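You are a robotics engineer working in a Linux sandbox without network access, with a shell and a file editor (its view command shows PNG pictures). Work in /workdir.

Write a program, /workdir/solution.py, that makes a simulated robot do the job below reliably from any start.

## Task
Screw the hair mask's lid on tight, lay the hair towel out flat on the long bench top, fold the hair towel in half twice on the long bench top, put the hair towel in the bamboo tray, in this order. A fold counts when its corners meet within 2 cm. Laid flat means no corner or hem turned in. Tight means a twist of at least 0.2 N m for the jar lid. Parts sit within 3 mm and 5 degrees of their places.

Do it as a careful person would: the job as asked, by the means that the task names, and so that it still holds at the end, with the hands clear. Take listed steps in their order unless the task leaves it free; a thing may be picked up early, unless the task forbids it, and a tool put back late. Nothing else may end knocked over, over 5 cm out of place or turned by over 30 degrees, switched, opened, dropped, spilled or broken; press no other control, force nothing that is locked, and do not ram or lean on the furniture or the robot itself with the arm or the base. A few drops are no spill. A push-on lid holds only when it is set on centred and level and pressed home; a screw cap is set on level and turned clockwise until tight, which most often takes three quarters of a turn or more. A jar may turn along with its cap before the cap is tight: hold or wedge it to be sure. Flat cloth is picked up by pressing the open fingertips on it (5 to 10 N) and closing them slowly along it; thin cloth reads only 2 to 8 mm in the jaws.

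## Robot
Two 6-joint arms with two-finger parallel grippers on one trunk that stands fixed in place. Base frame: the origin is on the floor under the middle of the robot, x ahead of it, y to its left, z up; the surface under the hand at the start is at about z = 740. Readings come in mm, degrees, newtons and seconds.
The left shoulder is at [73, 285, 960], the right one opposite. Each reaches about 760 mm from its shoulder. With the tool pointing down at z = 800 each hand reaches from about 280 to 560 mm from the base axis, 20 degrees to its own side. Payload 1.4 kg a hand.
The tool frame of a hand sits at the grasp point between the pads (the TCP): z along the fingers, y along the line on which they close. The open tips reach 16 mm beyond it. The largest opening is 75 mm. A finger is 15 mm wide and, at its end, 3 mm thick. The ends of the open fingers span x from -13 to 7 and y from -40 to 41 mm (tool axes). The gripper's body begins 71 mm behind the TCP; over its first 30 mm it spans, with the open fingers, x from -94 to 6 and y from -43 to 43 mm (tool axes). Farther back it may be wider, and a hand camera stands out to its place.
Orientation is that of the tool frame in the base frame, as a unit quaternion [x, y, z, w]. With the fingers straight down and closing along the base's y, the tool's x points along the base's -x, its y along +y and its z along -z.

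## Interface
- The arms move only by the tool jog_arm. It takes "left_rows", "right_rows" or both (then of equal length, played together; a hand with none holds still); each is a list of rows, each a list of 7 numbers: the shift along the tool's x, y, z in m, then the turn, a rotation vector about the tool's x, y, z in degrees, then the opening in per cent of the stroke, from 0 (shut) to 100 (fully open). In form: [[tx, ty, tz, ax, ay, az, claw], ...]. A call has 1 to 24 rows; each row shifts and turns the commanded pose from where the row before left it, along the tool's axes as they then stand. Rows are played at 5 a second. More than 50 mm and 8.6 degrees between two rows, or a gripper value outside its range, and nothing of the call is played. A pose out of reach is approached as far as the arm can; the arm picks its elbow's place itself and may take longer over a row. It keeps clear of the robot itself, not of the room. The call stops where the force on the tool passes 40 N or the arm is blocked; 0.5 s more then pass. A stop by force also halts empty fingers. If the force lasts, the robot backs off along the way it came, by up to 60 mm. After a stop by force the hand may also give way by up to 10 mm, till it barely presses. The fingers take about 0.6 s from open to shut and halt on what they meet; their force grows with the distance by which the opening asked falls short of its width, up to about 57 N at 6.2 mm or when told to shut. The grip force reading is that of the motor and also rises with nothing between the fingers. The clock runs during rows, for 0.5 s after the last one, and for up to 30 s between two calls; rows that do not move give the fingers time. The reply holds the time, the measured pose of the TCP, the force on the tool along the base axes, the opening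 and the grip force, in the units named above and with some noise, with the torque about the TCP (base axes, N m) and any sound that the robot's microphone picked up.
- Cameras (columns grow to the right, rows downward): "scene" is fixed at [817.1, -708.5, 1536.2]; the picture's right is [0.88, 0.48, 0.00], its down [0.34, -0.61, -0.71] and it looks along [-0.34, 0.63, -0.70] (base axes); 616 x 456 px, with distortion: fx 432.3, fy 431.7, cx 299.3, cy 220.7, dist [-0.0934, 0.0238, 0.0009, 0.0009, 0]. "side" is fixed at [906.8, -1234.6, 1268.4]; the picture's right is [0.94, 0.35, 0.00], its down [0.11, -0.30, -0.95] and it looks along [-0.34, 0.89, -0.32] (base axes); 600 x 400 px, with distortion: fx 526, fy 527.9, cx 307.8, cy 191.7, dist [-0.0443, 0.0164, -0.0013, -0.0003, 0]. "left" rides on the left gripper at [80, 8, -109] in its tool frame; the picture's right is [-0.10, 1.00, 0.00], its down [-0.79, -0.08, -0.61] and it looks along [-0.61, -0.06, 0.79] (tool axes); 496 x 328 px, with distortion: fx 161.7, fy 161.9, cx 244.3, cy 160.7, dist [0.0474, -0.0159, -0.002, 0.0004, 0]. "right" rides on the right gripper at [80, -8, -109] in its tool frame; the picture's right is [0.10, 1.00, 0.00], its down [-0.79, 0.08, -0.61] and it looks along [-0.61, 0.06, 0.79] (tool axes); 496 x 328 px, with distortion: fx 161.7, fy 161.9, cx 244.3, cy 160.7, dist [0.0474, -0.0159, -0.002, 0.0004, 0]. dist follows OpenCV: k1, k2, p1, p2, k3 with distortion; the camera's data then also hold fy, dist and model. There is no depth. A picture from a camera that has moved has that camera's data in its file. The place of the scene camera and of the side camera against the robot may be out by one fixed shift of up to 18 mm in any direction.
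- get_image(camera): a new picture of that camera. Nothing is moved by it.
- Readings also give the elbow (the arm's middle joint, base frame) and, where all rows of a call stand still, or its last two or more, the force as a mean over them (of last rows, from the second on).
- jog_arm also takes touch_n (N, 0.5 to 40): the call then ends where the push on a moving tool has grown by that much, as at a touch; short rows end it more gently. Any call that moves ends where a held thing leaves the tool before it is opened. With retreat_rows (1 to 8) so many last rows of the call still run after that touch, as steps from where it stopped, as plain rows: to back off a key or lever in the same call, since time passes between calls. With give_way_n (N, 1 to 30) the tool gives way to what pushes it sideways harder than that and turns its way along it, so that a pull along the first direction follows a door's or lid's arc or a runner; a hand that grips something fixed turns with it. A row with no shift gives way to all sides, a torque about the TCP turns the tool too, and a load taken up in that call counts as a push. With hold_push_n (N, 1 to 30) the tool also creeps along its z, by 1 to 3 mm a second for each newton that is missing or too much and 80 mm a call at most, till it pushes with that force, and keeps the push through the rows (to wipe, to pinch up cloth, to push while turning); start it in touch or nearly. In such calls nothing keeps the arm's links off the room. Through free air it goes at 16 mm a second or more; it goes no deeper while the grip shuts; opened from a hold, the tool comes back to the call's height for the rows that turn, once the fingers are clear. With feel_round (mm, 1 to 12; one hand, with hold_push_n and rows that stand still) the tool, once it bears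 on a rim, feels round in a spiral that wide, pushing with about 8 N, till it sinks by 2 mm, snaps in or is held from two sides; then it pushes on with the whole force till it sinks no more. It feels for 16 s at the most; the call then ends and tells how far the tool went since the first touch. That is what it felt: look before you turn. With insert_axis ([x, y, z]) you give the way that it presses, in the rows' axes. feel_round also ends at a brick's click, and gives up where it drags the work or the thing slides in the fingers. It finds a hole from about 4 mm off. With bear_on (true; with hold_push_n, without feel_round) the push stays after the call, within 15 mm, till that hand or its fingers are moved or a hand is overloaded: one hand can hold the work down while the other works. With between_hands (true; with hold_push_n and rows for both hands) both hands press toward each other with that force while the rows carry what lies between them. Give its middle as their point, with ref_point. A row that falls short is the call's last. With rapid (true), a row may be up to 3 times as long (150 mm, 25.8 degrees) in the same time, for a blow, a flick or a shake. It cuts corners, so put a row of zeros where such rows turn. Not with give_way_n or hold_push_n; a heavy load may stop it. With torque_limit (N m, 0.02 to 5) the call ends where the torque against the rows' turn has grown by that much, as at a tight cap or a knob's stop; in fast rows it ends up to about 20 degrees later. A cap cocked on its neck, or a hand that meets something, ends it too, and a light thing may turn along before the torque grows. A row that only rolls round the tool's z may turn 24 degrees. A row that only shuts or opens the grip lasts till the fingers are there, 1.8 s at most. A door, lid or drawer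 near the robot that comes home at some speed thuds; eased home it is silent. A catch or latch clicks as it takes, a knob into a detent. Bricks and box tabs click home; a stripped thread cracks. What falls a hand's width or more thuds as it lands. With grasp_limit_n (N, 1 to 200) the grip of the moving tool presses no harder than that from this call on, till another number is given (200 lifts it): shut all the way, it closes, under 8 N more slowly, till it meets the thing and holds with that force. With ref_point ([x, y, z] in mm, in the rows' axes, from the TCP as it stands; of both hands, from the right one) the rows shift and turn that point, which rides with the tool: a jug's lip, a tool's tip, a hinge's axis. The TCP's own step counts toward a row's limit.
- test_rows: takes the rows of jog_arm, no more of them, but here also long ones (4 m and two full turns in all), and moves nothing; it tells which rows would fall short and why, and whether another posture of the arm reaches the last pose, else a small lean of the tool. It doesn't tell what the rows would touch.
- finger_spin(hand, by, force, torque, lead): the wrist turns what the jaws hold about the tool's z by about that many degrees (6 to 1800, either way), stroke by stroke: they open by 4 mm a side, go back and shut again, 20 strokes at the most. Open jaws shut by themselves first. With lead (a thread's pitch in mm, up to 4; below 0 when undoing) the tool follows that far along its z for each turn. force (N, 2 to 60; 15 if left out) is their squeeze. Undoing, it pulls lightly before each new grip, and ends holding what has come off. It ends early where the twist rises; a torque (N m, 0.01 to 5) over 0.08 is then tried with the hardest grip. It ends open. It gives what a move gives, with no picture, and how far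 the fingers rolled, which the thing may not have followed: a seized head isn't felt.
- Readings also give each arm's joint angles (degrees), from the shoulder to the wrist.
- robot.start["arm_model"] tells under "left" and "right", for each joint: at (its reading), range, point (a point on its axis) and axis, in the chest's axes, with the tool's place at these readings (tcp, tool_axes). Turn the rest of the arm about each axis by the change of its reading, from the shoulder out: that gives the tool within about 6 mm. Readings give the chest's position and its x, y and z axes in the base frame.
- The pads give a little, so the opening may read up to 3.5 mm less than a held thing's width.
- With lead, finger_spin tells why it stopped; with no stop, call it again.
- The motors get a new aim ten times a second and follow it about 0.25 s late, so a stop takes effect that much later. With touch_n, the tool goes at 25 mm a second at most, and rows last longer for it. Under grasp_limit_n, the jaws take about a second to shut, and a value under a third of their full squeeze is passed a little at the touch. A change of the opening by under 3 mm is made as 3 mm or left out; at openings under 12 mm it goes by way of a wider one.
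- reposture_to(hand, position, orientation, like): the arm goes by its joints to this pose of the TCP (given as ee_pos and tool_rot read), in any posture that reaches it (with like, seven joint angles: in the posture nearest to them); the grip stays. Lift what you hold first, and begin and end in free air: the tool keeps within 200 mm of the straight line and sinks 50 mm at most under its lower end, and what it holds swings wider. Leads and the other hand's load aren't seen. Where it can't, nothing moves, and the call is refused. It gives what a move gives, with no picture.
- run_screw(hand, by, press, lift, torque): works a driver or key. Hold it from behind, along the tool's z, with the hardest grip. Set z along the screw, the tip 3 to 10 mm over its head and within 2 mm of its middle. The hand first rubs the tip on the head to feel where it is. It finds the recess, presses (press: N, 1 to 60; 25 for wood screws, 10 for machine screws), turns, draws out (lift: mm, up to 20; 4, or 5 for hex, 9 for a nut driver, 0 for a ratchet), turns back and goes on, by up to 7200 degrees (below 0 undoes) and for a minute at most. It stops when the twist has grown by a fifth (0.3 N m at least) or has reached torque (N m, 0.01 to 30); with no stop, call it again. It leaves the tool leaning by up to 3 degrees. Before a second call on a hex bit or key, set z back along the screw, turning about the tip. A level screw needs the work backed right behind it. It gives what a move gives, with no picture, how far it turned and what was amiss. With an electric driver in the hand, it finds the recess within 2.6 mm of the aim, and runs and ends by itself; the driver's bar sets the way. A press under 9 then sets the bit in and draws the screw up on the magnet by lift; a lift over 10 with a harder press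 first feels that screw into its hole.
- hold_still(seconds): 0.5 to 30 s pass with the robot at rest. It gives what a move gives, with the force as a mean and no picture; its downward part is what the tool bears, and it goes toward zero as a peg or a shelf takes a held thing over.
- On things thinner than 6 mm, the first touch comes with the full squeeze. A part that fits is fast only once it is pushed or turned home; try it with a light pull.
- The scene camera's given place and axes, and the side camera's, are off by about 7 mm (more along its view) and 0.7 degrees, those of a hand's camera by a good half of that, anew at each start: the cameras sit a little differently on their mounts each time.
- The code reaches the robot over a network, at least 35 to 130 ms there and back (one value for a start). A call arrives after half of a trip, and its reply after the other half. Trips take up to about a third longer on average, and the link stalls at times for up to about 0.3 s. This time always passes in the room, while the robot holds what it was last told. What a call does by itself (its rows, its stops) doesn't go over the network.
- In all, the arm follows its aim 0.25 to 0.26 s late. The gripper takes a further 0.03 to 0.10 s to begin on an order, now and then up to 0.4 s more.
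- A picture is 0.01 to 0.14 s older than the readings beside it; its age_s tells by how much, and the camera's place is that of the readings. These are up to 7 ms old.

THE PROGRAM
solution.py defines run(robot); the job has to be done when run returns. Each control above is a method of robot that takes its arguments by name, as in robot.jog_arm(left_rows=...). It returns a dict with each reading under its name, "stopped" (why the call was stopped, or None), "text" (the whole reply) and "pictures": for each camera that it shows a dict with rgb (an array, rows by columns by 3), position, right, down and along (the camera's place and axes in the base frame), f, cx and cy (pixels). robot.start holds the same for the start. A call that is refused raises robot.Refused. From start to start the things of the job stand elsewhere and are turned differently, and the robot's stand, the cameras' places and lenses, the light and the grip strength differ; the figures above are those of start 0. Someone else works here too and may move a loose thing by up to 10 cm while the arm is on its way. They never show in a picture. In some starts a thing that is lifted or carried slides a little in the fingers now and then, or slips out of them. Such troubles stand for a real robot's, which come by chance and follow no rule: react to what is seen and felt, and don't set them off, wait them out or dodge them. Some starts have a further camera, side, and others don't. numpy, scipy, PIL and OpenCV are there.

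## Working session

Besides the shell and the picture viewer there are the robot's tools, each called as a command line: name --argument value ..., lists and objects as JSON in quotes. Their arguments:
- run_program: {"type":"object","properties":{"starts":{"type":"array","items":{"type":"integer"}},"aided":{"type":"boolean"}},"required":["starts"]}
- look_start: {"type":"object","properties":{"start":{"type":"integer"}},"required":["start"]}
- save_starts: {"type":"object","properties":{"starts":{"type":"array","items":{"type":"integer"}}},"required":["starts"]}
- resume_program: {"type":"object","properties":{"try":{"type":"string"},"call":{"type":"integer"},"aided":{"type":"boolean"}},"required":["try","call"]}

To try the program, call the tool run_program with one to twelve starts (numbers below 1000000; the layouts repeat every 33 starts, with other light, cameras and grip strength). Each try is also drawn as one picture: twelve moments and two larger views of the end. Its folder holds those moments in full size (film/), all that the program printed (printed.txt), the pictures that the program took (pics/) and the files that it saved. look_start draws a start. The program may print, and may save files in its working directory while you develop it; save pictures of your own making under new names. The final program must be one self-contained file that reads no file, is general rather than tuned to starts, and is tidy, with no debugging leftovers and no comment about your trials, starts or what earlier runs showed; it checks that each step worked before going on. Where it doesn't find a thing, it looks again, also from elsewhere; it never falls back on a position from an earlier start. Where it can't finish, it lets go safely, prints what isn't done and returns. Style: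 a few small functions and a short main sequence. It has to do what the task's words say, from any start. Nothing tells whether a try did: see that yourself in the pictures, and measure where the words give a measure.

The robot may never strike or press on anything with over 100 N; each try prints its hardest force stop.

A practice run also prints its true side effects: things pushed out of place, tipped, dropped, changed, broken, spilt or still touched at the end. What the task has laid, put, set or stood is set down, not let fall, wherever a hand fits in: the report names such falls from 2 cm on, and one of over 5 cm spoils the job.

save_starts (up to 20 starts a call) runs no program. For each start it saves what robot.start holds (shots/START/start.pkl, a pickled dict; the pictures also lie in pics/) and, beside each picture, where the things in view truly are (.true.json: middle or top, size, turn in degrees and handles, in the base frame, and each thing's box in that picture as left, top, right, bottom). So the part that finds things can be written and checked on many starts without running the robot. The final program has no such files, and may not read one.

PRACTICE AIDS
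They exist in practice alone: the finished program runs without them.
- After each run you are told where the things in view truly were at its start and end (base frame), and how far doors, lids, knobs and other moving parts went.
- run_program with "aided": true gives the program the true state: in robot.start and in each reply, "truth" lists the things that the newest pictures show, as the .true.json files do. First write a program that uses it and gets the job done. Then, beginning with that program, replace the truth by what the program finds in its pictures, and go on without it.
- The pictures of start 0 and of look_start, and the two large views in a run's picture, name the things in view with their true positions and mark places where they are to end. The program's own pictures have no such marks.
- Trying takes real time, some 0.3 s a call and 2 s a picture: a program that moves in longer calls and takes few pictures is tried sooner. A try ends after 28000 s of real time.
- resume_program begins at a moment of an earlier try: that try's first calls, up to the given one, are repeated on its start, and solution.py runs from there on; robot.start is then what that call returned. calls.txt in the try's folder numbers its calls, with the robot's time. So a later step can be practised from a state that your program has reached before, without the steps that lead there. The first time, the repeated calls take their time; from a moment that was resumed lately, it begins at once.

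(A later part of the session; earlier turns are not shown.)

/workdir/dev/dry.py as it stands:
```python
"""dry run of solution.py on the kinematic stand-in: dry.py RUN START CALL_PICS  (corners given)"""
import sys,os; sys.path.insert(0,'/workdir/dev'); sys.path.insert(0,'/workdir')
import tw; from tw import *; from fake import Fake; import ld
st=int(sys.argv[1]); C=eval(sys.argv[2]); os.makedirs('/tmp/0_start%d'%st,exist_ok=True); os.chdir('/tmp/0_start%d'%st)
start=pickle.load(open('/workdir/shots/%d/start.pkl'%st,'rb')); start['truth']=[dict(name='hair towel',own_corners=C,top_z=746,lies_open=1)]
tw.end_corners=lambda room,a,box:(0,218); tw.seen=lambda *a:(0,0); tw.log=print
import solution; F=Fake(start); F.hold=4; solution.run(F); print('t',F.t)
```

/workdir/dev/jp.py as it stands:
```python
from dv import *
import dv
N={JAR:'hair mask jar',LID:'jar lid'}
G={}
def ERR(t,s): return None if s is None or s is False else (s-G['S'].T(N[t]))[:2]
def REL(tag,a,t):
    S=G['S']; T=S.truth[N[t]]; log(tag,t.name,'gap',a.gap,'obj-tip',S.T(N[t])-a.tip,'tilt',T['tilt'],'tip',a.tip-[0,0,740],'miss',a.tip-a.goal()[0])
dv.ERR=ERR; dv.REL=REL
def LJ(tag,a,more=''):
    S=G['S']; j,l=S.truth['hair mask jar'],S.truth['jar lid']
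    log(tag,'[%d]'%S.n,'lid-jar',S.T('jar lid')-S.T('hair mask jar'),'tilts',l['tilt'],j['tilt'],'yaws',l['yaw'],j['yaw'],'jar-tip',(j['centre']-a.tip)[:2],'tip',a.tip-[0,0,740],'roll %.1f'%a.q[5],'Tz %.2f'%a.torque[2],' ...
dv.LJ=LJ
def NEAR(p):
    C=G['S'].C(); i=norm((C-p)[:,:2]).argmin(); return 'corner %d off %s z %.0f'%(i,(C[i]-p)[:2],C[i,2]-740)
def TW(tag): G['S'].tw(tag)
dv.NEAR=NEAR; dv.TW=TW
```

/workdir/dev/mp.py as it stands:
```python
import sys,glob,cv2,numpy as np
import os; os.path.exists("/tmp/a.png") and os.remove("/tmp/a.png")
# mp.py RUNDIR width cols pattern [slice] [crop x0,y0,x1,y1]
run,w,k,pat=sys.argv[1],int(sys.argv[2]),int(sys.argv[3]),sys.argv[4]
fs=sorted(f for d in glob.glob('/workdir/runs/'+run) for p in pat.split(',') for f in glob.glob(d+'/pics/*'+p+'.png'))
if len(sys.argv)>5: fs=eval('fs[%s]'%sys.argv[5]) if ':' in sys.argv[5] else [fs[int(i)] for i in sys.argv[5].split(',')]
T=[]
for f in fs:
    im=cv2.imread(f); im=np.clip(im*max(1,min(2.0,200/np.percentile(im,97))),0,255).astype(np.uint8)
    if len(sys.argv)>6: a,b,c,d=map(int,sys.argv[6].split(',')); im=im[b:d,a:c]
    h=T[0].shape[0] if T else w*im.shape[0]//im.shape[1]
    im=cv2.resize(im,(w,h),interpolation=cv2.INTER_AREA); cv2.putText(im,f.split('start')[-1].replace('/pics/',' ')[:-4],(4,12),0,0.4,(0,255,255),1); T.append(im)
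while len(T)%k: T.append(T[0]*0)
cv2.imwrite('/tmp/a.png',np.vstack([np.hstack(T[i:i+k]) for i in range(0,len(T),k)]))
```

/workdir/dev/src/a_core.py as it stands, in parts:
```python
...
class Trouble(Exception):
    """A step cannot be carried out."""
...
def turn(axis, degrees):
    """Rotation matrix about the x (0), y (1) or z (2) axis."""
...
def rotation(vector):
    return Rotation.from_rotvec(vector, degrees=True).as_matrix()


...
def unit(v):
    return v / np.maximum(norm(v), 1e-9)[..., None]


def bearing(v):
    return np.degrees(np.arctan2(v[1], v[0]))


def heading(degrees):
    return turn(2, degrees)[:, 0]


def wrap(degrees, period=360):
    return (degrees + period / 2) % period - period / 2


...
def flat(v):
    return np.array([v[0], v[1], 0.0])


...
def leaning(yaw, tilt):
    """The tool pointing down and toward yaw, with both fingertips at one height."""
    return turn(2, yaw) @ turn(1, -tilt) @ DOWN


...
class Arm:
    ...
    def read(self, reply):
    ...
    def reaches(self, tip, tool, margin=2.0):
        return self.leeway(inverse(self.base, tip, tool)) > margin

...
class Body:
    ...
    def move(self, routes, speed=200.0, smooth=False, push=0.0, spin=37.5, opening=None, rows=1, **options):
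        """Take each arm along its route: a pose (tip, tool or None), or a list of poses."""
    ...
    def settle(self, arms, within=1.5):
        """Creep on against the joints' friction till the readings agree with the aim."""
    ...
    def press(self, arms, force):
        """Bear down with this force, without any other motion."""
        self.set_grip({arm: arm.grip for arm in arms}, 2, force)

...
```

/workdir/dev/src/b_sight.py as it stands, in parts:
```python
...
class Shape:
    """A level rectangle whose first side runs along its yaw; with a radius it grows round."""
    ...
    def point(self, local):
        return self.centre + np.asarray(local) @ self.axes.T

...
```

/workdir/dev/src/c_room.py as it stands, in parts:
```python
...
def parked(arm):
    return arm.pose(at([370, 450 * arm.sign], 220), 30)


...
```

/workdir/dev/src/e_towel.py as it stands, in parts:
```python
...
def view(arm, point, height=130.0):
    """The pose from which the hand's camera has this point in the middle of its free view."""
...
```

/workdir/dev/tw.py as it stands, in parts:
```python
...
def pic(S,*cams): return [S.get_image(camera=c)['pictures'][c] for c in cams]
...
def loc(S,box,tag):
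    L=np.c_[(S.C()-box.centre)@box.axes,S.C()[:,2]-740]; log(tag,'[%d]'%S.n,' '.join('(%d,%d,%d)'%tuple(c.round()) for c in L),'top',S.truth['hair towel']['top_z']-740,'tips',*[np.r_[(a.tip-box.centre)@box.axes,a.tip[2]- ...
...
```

```bash
cd /workdir; cat >> dev/tw.py <<'E'
def leaned(arm, point, tool, toward, least=0):
    for lean in range(least, 75, 2):
        turned = rotation(lean * np.cross(toward, UP)) @ tool
        if arm.reaches(point, turned): return point, turned
    raise Trouble('no reach %s'%point)
E
cat > solution.py <<'E'
import sys; sys.path.insert(0,'/workdir/dev')
from tw import *
@guard
def run(S,room,b):
    G['b']=b; box=Shape(S.C().mean(0),14); box=Shape(box.point([-62,0]),14); loc(S,box,'start'); a=b.left; a.grip=68
    b.move({b.right:parked(b.right)})
    T=rotation(-9*box.axes[:,0])@leaning(box.yaw,0); Q=lambda y,h,x=8: (at(box.point([x,y]),h),T)
    b.move({a:[Q(0,120),Q(-10,50),Q(-10,26)]},smooth=True); b.settle([a],2.5)
    b.move({a:Q(-10,9)},speed=25,push=7); pic(S,'left'); loc(S,box,'down')
    b.move({a:Q(-34,9)},push=7,opening=0,rows=10); b.press([a],7); pic(S,'left'); loc(S,box,'pinched')
    r=lambda p:unit(flat(p-a.base))
    b.move({a:[Q(-36,30)]+[leaned(a,*Q(y,h),r(box.centre)) for y,h in((-50,120),(-70,265))]},smooth=True,speed=120); pic(S,'left','scene'); loc(S,box,'up')
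    tray=room.tray; d=heading(wrap(tray.yaw,180)); T2=turn(2,wrap(bearing(d)-box.yaw-90))@T; box=Shape(tray.centre+111*d,bearing(d)-90)
    W=lambda s,h: leaned(a,at(box.point([8,s]),h),T2,d)
    b.move({a:W(-235,265)},smooth=True,speed=120); pic(S,'left','scene'); loc(S,box,'above')
    b.move({a:[W(-235,215),W(-170,188),W(-90,108),W(-45,36),W(-28,18)]},smooth=True,speed=100); b.settle([a]); pic(S,'left'); loc(S,box,'over')
    b.move({a:W(-10,16)},opening=50,rows=6); pic(S,'left'); loc(S,box,'open')
    b.move({a:W(-10,90)},speed=100); pic(S,'left'); loc(S,box,'risen')
    b.move({a:view(a,tray.centre,160)}); pic(S,'left','scene'); loc(S,box,'end')
E
export OMP_NUM_THREADS=1; python dev/dry.py 13 '[[511,89,743],[494,82,749],[509,91,751],[507,83,758]]' | grep -E 'extra|ERR'
```

```text
(no output)
```

resume_program --try "runs/041_start13" --call 144 --aided true

```text
start 13: the program ran to its end; ended at 245 s after 33 calls; force stops 0; side effects: none; picture: runs/042_start13/film.png
truly, at the start (base frame, mm): hair mask jar middle [363.0, -487.0, 768.0], turned 156.0 degrees; jar lid middle [368.0, -353.0, 753.0], turned -7.0 degrees; hair towel middle [632.0, -355.0, 760.0], its own corners [[559.0, -262.0, 743.0], [686.0, -261.0, 743.0], [757.0, -326.0, 752.0], [597.0, -461.0, 750.0]], 28% lying open; long bench top top [635.0, 135.0, 740.0], turned -90.0 degrees; towel basket top [472.0, 290.0, 745.0], turned -104.0 degrees; jar board middle [343.0, -277.0, 744.0], turned -111.0 degrees; bamboo tray middle [472.0, 290.0, 755.0], turned -104.0 degrees
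truly, at the end (base frame, mm): hair mask jar middle [363.0, -487.0, 768.0], turned 156.0 degrees; jar lid middle [368.0, -354.0, 753.0], turned -7.0 degrees; hair towel middle [465.0, 304.0, 761.0], its own corners [[424.0, 216.0, 748.0], [532.0, 270.0, 748.0], [559.0, 211.0, 748.0], [568.0, 222.0, 755.0]], 26% lying open; long bench top top [635.0, 135.0, 740.0], turned -90.0 degrees; towel basket top [472.0, 290.0, 745.0], turned -104.0 degrees; bamboo tray middle [472.0, 290.0, 755.0], turned -104.0 degrees; jar board middle [343.0, -277.0, 744.0], turned -111.0 degrees
```

```bash
cd /workdir; cat runs/042_start13/log.txt | cut -c1-220; tail -1 runs/042_start13/calls.txt | cut -c1-200; python dev/mp.py 042_start13 450 4 left 2: 60,0,440,240
```

```text
start [4] (68,1,3) (50,-1,9) (67,4,11) (63,-4,18) top 38.0 tips [ 24. 386. 220.  22.] [ -4. -94. 137.  50.]
down [11] (67,2,3) (50,0,9) (66,4,12) (61,-3,19) top 38.0 tips [ 4. -1.  4. 68.] [-200. -491.  223.   50.]
pinched [14] (65,7,3) (40,1,7) (57,2,13) (54,-12,47) top 51.0 tips [  3. -23.   8.   9.] [-200. -491.  224.   50.]
up [17] (79,-43,86) (34,-46,239) (59,-46,257) (53,-52,290) top 290.0 tips [  9. -70. 255.   8.] [-200. -492.  224.   50.]
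above [21] (73,-219,92) (32,-209,250) (61,-213,270) (54,-232,296) top 296.0 tips [  10. -237.  264.    8.] [756. -26. 224.  50.]
over [26] (92,-134,8) (14,-33,7) (57,-5,22) (50,-17,54) top 54.0 tips [  8. -29.  18.   8.] [756. -26. 224.  50.]
open [28] (93,-136,8) (14,-43,6) (61,-6,8) (50,-1,24) top 41.0 tips [ 10. -16.  12.  50.] [756. -26. 225.  50.]
risen [30] (93,-136,8) (14,-44,8) (65,-4,8) (52,2,15) top 41.0 tips [ 11. -12.  85.  50.] [756. -26. 225.  50.]
end [33] (93,-136,8) (14,-44,8) (65,-4,8) (52,2,15) top 41.0 tips [ -4. -93. 156.  50.] [756. -26. 225.  50.]
177 244.7 s get_image
```

View /tmp/a.png

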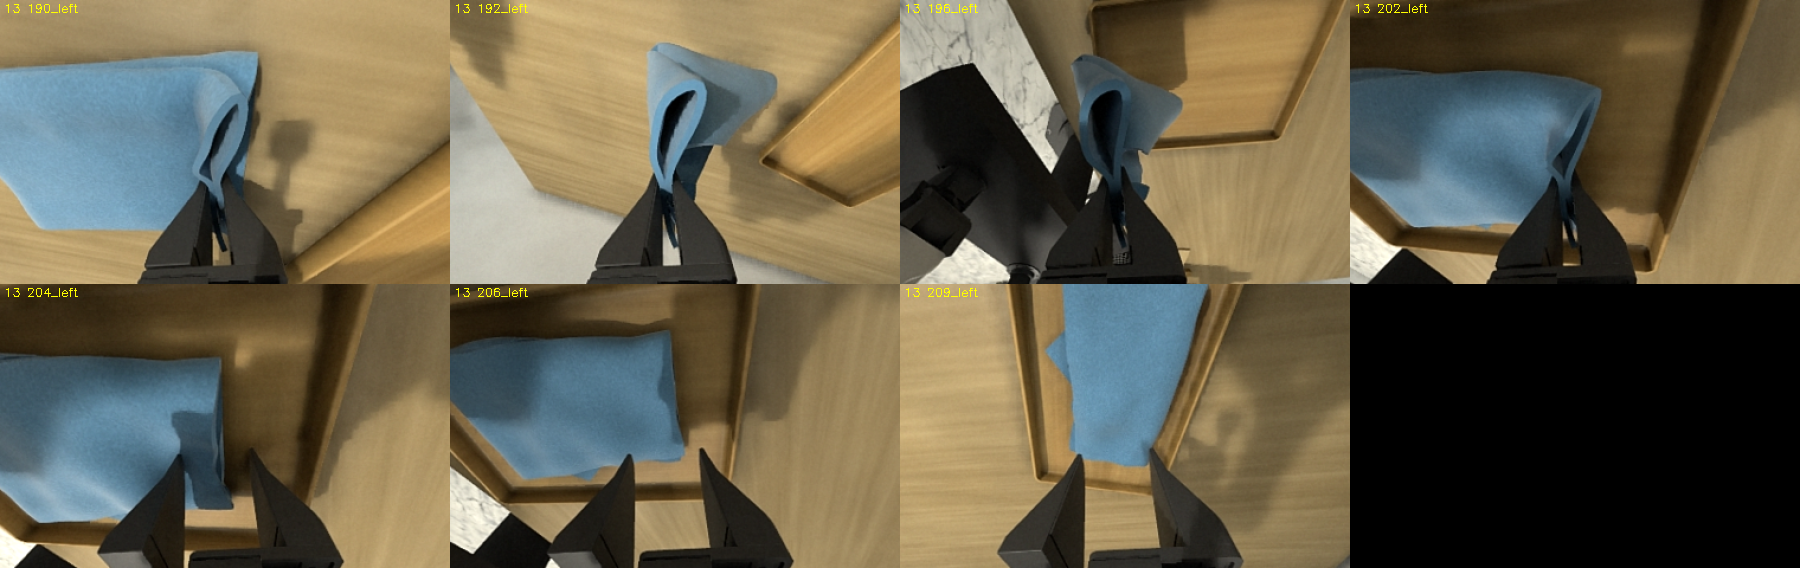

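```bash
cd /workdir; python - <<'E'
s=open('solution.py').read()
s=s.replace("rotation(-9*","rotation(-20*").replace("a.grip=68","a.grip=62").replace("Q(-10,50),Q(-10,26)","Q(-12,50),Q(-12,26)").replace("Q(-10,9)},speed=25,push=7","Q(-12,11)},speed=25,push=5").replace("Q(-34,9)},push=7,opening=0,rows=10); b.press([a],7)","Q(-36,3)},push=5,opening=0,rows=10); b.press([a],5)")
open('solution.py','w').write(s)
E
```

```text
(no output)
```

resume_program --try "runs/041_start13" --call 144 --aided true

```text
start 13: the program ran to its end; ended at 243 s after 30 calls; force stops 0; side effects: none; picture: runs/043_start13/film.png
truly, at the start (base frame, mm): hair mask jar middle [363.0, -487.0, 768.0], turned 156.0 degrees; jar lid middle [368.0, -353.0, 753.0], turned -7.0 degrees; hair towel middle [632.0, -355.0, 760.0], its own corners [[559.0, -262.0, 743.0], [686.0, -261.0, 743.0], [757.0, -326.0, 752.0], [597.0, -461.0, 750.0]], 28% lying open; long bench top top [635.0, 135.0, 740.0], turned -90.0 degrees; towel basket top [472.0, 290.0, 745.0], turned -104.0 degrees; jar board middle [343.0, -277.0, 744.0], turned -111.0 degrees; bamboo tray middle [472.0, 290.0, 755.0], turned -104.0 degrees
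truly, at the end (base frame, mm): hair mask jar middle [363.0, -487.0, 768.0], turned 156.0 degrees; jar lid middle [368.0, -354.0, 753.0], turned -7.0 degrees; hair towel middle [463.0, 306.0, 759.0], its own corners [[400.0, 219.0, 749.0], [552.0, 229.0, 748.0], [552.0, 209.0, 748.0], [557.0, 215.0, 758.0]], 28% lying open; long bench top top [635.0, 135.0, 740.0], turned -90.0 degrees; towel basket top [472.0, 290.0, 745.0], turned -104.0 degrees; bamboo tray middle [472.0, 290.0, 755.0], turned -104.0 degrees; jar board middle [343.0, -277.0, 744.0], turned -111.0 degrees
```

```bash
cd /workdir; cat runs/043_start13/log.txt | cut -c1-110; python dev/mp.py 043_start13 400 4 left 1,2,3,8 60,0,440,240
```

```text
start [4] (68,1,3) (50,-1,9) (67,4,11) (63,-4,18) top 38.0 tips [ 24. 386. 220.  22.] [ -4. -94. 137.  50.]
down [9] (67,2,3) (50,0,9) (66,4,11) (62,-3,18) top 38.0 tips [ 1. -3.  7. 62.] [-201. -491.  223.   50.]
pinched [12] (64,2,6) (49,-3,11) (68,-1,20) (63,-10,34) top 45.0 tips [  7. -28.   9.   9.] [-200. -491.  224.
up [15] (62,-32,250) (49,-44,252) (67,-44,264) (62,-52,277) top 279.0 tips [  6. -68. 255.   9.] [-200. -492. 
above [19] (73,-250,88) (51,-216,259) (73,-220,270) (61,-233,283) top 286.0 tips [  10. -237.  264.    8.] [75
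over [23] (95,-159,9) (47,-12,11) (69,-13,25) (56,-18,44) top 48.0 tips [  9. -27.  17.   8.] [756. -26. 224. 
open [25] (96,-160,9) (48,-16,8) (69,-10,8) (59,-6,18) top 39.0 tips [ 11. -14.  12.  50.] [756. -26. 224.  50
risen [27] (96,-160,9) (49,-15,8) (69,-10,8) (62,-7,18) top 39.0 tips [  8. -13.  85.  50.] [756. -26. 224.  5
end [30] (96,-160,9) (49,-15,8) (69,-10,8) (62,-7,18) top 39.0 tips [ -2. -91. 156.  50.] [756. -25. 225.  50.
```

View /tmp/a.png

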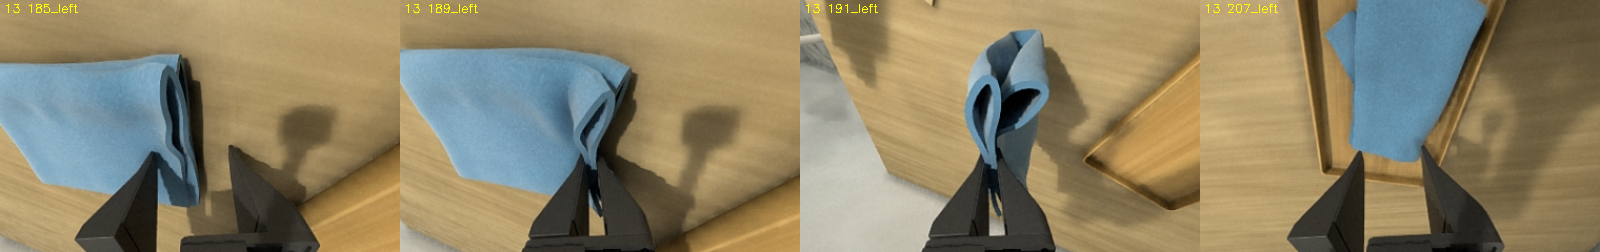

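```bash
cd /workdir; ls; ls dev dev/src; wc -l dev/src/*.py dev/*.py solution.py; cat dev/src/a_core.py
```

```text
dev
pics
runs
sheet.py
shots
solution.py
start0
dev:
__pycache__
cache
cal.py
cam.py
dry.py
dv.py
fake.py
fit0.py
fit1.py
job_jar.py
jp.py
ld.py
lg.sh
lib0.py
lidfit.py
mp.py
ms.py
ps.py
src
stiff.py
t.py
t_cal2.py
t_dry.py
t_dry2.py
t_extra.py
t_find.py
t_mask.py
t_mid.py
t_ortho.py
t_site.py
t_truthfit.py
t_votes.py
tips.py
tw.py
tw_old.py

dev/src:
a_core.py
b_sight.py
c_room.py
d_jar.py
e_towel.py
f_fold.py
   338 dev/src/a_core.py
   319 dev/src/b_sight.py
    83 dev/src/c_room.py
   256 dev/src/d_jar.py
   337 dev/src/e_towel.py
    25 dev/src/f_fold.py
    13 dev/cal.py
    30 dev/cam.py
     7 dev/dry.py
    33 dev/dv.py
    20 dev/fake.py
    70 dev/fit0.py
    60 dev/fit1.py
    11 dev/job_jar.py
    16 dev/jp.py
    26 dev/ld.py
    97 dev/lib0.py
    24 dev/lidfit.py
    14 dev/mp.py
    20 dev/ms.py
    13 dev/ps.py
    23 dev/stiff.py
    10 dev/t.py
    26 dev/t_cal2.py
    10 dev/t_dry.py
    21 dev/t_dry2.py
    33 dev/t_extra.py
    18 dev/t_find.py
     7 dev/t_mask.py
    10 dev/t_mid.py
    19 dev/t_ortho.py
    20 dev/t_site.py
    46 dev/t_truthfit.py
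    10 dev/t_votes.py
    14 dev/tips.py
   128 dev/tw.py
    79 dev/tw_old.py
    19 solution.py
  2305 total
"""Screw the hair mask's lid on, lay the towel flat, fold it twice and put it in the tray.

Lengths are in mm and angles in degrees, in the robot's base frame.
"""
import itertools
import re

import cv2
import numpy as np
from scipy.ndimage import map_coordinates
from scipy.optimize import least_squares
from scipy.spatial.transform import Rotation

BENCH_Z = 740.0
UP = np.array([0.0, 0.0, 1.0])


class Trouble(Exception):
    """A step cannot be carried out."""


# ------------------------------------------------------------------ geometry

def turn(axis, degrees):
    """Rotation matrix about the x (0), y (1) or z (2) axis."""
    c, s = np.cos(np.radians(degrees)), np.sin(np.radians(degrees))
    i, j = (axis + 1) % 3, (axis + 2) % 3
    m = np.eye(3)
    m[i, i], m[i, j], m[j, i], m[j, j] = c, -s, s, c
    return m


def rotation(vector):
    return Rotation.from_rotvec(vector, degrees=True).as_matrix()


def rotation_vector(matrix):
    return Rotation.from_matrix(matrix).as_rotvec(degrees=True)


def norm(v):
    return np.linalg.norm(v, axis=-1)


def unit(v):
    return v / np.maximum(norm(v), 1e-9)[..., None]


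def bearing(v):
    return np.degrees(np.arctan2(v[1], v[0]))


def heading(degrees):
    return turn(2, degrees)[:, 0]


def wrap(degrees, period=360):
    return (degrees + period / 2) % period - period / 2


def at(point, height):
    """The point at this height over the bench."""
    return np.array([point[0], point[1], BENCH_Z + height])


def flat(v):
    return np.array([v[0], v[1], 0.0])


# ---------------------------------------------------------------- kinematics

DOWN = np.diag([-1.0, 1.0, -1.0])
SHOULDER, UPPER_ARM, FOREARM, WRIST, ELBOW_BEND = 20.0, 264.0, 252.3, 73.9, 13.76
TOOL = np.array([44.0, 0.0, 166.4])
TIP = np.array([-3.0, 0.0, 16.0])
LOW = np.array([-140, -85, 24, -86, -84, -115])
HIGH = np.array([140, 112, 168, 86, 84, 115])
STIFFNESS = np.array([80, 80, 80, 10, 10, 10])
FRICTION = np.array([0.2, 0.55, 0.35, 0.25, 0.1, 0.33])


def wrist_turn(pitch, side, roll):
    return turn(1, -pitch) @ turn(0, side) @ turn(2, roll) @ DOWN


def chain(base, q):
    """Places and axes of the six joints, then the fingertips' place and the tool's axes."""
    plane = turn(2, q[0])
    shoulder = base + plane[:, 0] * SHOULDER
    elbow = shoulder + plane @ turn(1, q[1])[:, 2] * UPPER_ARM
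    wrist = elbow + plane @ turn(1, q[1] + q[2] - ELBOW_BEND)[:, 2] * FOREARM
    link = plane @ turn(1, q[1] + q[2] + q[3] - 180)
    centre = wrist - link[:, 2] * WRIST
    tool = link @ wrist_turn(0, q[4], q[5])
    places = np.array([base, shoulder, elbow, wrist, centre, centre])
    axes = np.array([UP, plane[:, 1], plane[:, 1], plane[:, 1], link[:, 0], -tool[:, 2]])
    return places, axes, centre + tool @ (TOOL + TIP), tool


def inverse(base, tip, tool):
    """Joint angles that put the fingertips there; beyond the reach the elbow is straight."""
    centre = tip - tool @ (TOOL + TIP) - base
    swing = bearing(centre)
    local = turn(2, -swing) @ tool
    side = np.degrees(np.arcsin(np.clip(local[1, 2], -1, 1)))
    pitch = np.degrees(np.arctan2(local[0, 2], -local[2, 2]))
    roll = bearing(wrist_turn(pitch, side, 0).T @ local @ [1, 0, 0] * [1, -1, 0])
    out = norm(centre[:2]) - SHOULDER - WRIST * np.sin(np.radians(pitch))
    up = centre[2] + WRIST * np.cos(np.radians(pitch))
    cosine = (out ** 2 + up ** 2 - UPPER_ARM ** 2 - FOREARM ** 2) / (2 * UPPER_ARM * FOREARM)
    bend = np.arccos(np.clip(cosine, -1, 1))
    lean = np.degrees(np.arctan2(out, up)
                      - np.arctan2(FOREARM * np.sin(bend), UPPER_ARM + FOREARM * np.cos(bend)))
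    elbow = np.degrees(bend) + ELBOW_BEND
    return np.array([swing, lean, elbow, 180 - pitch - lean - elbow, side, roll])


def leaning(yaw, tilt):
    """The tool pointing down and toward yaw, with both fingertips at one height."""
    return turn(2, yaw) @ turn(1, -tilt) @ DOWN


def yaw_of(tool):
    return bearing(tool[:, 1]) - 90


def tilt_of(tool):
    return np.degrees(np.arccos(np.clip(-tool[2, 2], -1, 1)))


class Arm:
    """One arm. Its poses are those of the point between the fingertips, as they truly are."""

    def __init__(self, name):
        self.name = name
        self.sign = 1 if name == 'left' else -1
        self.base = np.array([60.0, 300.0 * self.sign, 960.0])
        self.offset = np.zeros(6)
        self.grip = 75.0

    def read(self, reply):
        tool = Rotation.from_quat(reply[self.name + '_tool_rot']).as_matrix()
        self.read_pose = np.array(reply[self.name + '_ee_pos']), tool
        self.q = inverse(self.base, self.read_pose[0] + tool @ TIP, tool) + self.offset
        self.tip, self.tool = chain(self.base, self.q)[2:]
        self.gap = reply[self.name + '_finger_gap']
        self.force = np.array(reply[self.name + '_contact_force'])
        self.torque = np.array(reply[self.name + '_wrist_torque'])

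    def rest(self):
        """Take the measured pose as the commanded one."""
        self.sent, self.aim, self.trim = self.read_pose, self.q, np.zeros(6)

    def goal(self):
        return chain(self.base, self.aim)[2:]

    def leeway(self, q):
        """Degrees to the nearest joint limit."""
        return min((q - self.offset - LOW).min(), (HIGH - q + self.offset).min())

    def reaches(self, tip, tool, margin=2.0):
        return self.leeway(inverse(self.base, tip, tool)) > margin

    def pose(self, tip, pitch=0, roll=0, yaw=None, lift=0, side=0):
        """The pose with the pitch nearest to the one asked that is in reach, also when lifted."""
        for tilt in sorted(range(-20, 130), key=lambda other: abs(other - pitch)):
            tool = self.posed(tip, tilt, side, roll) if yaw is None else leaning(yaw, tilt)
            if self.reaches(tip, tool) and (not lift or self.reaches(tip + lift * UP, tool)):
                return tip, tool
        raise Trouble('the %s hand cannot reach %s' % (self.name, tip.round()))

    def shifted(self, shift):
        """The aim moved by this much, with the wrist as it is where the reach allows."""
        return self.pose(self.goal()[0] + shift, round(180 - self.aim[1:4].sum()), self.aim[5], side=self.aim[4])

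    def posed(self, tip, pitch, side=0.0, roll=0.0):
        """The tool's axes for wrist angles given against the arm's own plane."""
        wrist = wrist_turn(pitch, side, roll)
        way = (tip - self.base)[:2]
        skew = np.clip((wrist @ (TOOL + TIP))[1] / norm(way), -1, 1)
        return turn(2, bearing(way) - np.degrees(np.arcsin(skew))) @ wrist

    def line(self, start, end, shares):
        """Joint angles along the straight line between two postures."""
        tips = [chain(self.base, q)[2] for q in (start, end)]
        wrists = [np.array([180 - q[1:4].sum(), q[4], q[5]]) for q in (start, end)]
        path = []
        for share in shares:
            tip = tips[0] + share * (tips[1] - tips[0])
            wrist = wrists[0] + share * (wrists[1] - wrists[0])
            for extra in range(0, 60, 2):
                q = inverse(self.base, tip, self.posed(tip, *(wrist + [extra, 0, 0])))
                if self.leeway(q) > min(0, self.leeway(start), self.leeway(end)) - 0.5:
                    break
            else:
                q = start + share * (end - start)
            path.append(q)
        return path

    def pushing(self, q, force):
        """How far the soft joints must be told beyond q to push with this force."""
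        places, axes, tip, _ = chain(self.base, q)
        torques = np.cross(axes, (tip - places) / 1000) @ force
        return np.degrees(torques / STIFFNESS)

    def row(self, q, grip):
        """The row that takes the commanded pose to these joint angles."""
        tip, tool = chain(self.base, np.clip(q - self.offset, LOW - 2, HIGH + 2))[2:]
        place, (last_place, last_tool) = tip - tool @ TIP, self.sent
        shift, spin = last_tool.T @ (place - last_place), rotation_vector(last_tool.T @ tool)
        shift, spin = shift / max(1, norm(shift) / 49.5), spin / max(1, norm(spin) / 8.5)
        self.sent = last_place + last_tool @ shift, last_tool @ rotation(spin)
        return [*map(float, shift / 1000), *map(float, spin), float(np.clip(grip / 0.75, 0, 100))]


# -------------------------------------------------------------------- motion

class Body:
    """Both arms, moved together."""

    def __init__(self, robot):
        self.robot = robot
        self.left, self.right = self.arms = Arm('left'), Arm('right')
        self.update(robot.start)
        for arm in self.arms:
            arm.rest()
            arm.grip = arm.gap if arm.gap > 15 else 0.0

    def other(self, arm):
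        return self.left if arm is self.right else self.right

    def update(self, reply):
        self.reply = reply
        for arm in self.arms:
            arm.read(reply)

    def play(self, paths, **options):
        """Run lists of (joint angles, opening), one for each arm. True if nothing stopped it."""
        first = setbacks = 0
        while first < len(next(iter(paths.values()))):
            steps = {arm: [(arm.row(*step), arm.sent) for step in path[first:first + 24]]
                     for arm, path in paths.items()}
            self.update(self.robot.jog_arm(**options, **{
                arm.name + '_rows': [row for row, _ in steps[arm]] for arm in paths}))
            why = self.reply['stopped']
            short = dict(re.findall(r'(\w+) hand out of reach[^:]*: row (\d+)', self.reply['text']))
            if why and 'left the tool' not in why:
                for arm in paths:
                    arm.rest()
                return False
            done = 24
            if why or short:
                # Thin cloth can read as lost while it is held, so the rest is played too.
                done = int(re.search(r'row (\d+)', why).group(1) if why else min(short.values(), key=int))
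                setbacks += 1
                for arm in paths:
                    arm.sent = arm.read_pose if why or arm.name in short else steps[arm][done - 1][1]
            if setbacks > 8:
                for arm in paths:
                    arm.rest()
                raise Trouble('the arms cannot follow their way')
            first += max(1, done - bool(why))
        return True

    def allows(self, arm, tip, tool):
        """Whether the arm keeps clear of the robot itself in this pose."""
        tip, tool = chain(arm.base, inverse(arm.base, tip, tool) - arm.offset)[2:]
        place, axes = arm.sent
        row = [*axes.T @ (tip - tool @ TIP - place) / 1000, *rotation_vector(axes.T @ tool), 100]
        return 'would meet' not in self.robot.test_rows(**{arm.name + '_rows': [list(map(float, row))]})['text']

    def move(self, routes, speed=200.0, smooth=False, push=0.0, spin=37.5, opening=None, rows=1, **options):
        """Take each arm along its route: a pose (tip, tool or None), or a list of poses."""
        legs = {}
        for arm, route in routes.items():
            stops = [arm.aim]
            for tip, tool in route if isinstance(route, list) else [route]:
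                tool = chain(arm.base, stops[-1])[3] if tool is None else tool
                stops.append(inverse(arm.base, tip, tool))
                if arm.leeway(stops[-1]) < -3:
                    raise Trouble('the %s hand cannot reach %s' % (arm.name, tip.round()))
            legs[arm] = list(zip(stops, stops[1:]))
        lengths = np.max([[self.rows_needed(arm, *leg, speed, spin) for leg in legs[arm]]
                          for arm in legs], axis=0) + 1e-6
        count = max(rows, int(np.ceil(lengths.sum() * (1.5 if smooth else 1))))
        times = np.arange(1, count + 1) / count
        if smooth:
            times = times ** 2 * (3 - 2 * times)
        progress = np.interp(times * lengths.sum(), np.r_[0, lengths.cumsum()],
                             np.arange(len(lengths) + 1))
        paths = {}
        for arm in legs:
            paths[arm] = []
            grips = np.linspace(arm.grip, arm.grip if opening is None else opening, count + 1)[1:]
            for along, arm.grip in zip(progress, grips):
                leg = min(int(along), len(lengths) - 1)
                q = arm.line(*legs[arm][leg], [along - leg])[0]
                moving = abs(q - arm.aim) > 0.03
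                arm.trim = np.where(moving, FRICTION * np.sign(q - arm.aim), arm.trim)
                arm.aim = q
                paths[arm].append((q + arm.trim + arm.pushing(q, -push * UP), arm.grip))
        return self.play(paths, **options)

    @staticmethod
    def rows_needed(arm, start, end, speed, spin):
        poses = [chain(arm.base, q)[2:] for q in arm.line(start, end, np.linspace(0, 1, 5))]
        angle = 4 * max(norm(rotation_vector(a[1].T @ b[1])) for a, b in zip(poses, poses[1:]))
        return 5 * max(norm(poses[-1][0] - poses[0][0]) / speed, angle / spin)

    def settle(self, arms, within=1.5):
        """Creep on against the joints' friction till the readings agree with the aim."""
        for _ in range(4):
            late = [arm for arm in arms if norm(arm.goal()[0] - arm.tip) > within]
            if not late:
                return
            for arm in late:
                miss = arm.aim - arm.q
                held = arm.trim + miss
                loose = FRICTION * np.sign(miss) * 0.8
                fresh = np.where(held * miss > loose * miss, held, loose)
                arm.trim = np.clip(np.where(abs(miss) > 0.08, fresh, arm.trim), -1.5, 1.5)
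            self.play({arm: [(arm.aim + arm.trim, arm.grip)] for arm in late})

    def set_grip(self, openings, rows=1, push=0.0, **options):
        """Open or shut the fingers over so many rows, pushing down with this force."""
        paths = {}
        for arm, opening in openings.items():
            q = arm.aim + arm.trim + arm.pushing(arm.aim, -push * UP)
            paths[arm] = [(q, g) for g in np.linspace(arm.grip, opening, rows + 1)[1:]]
            arm.grip = opening
        return self.play(paths, **options)

    def press(self, arms, force):
        """Bear down with this force, without any other motion."""
        self.set_grip({arm: arm.grip for arm in arms}, 2, force)

    def wait(self, seconds):
        self.update(self.robot.hold_still(seconds=seconds))
```

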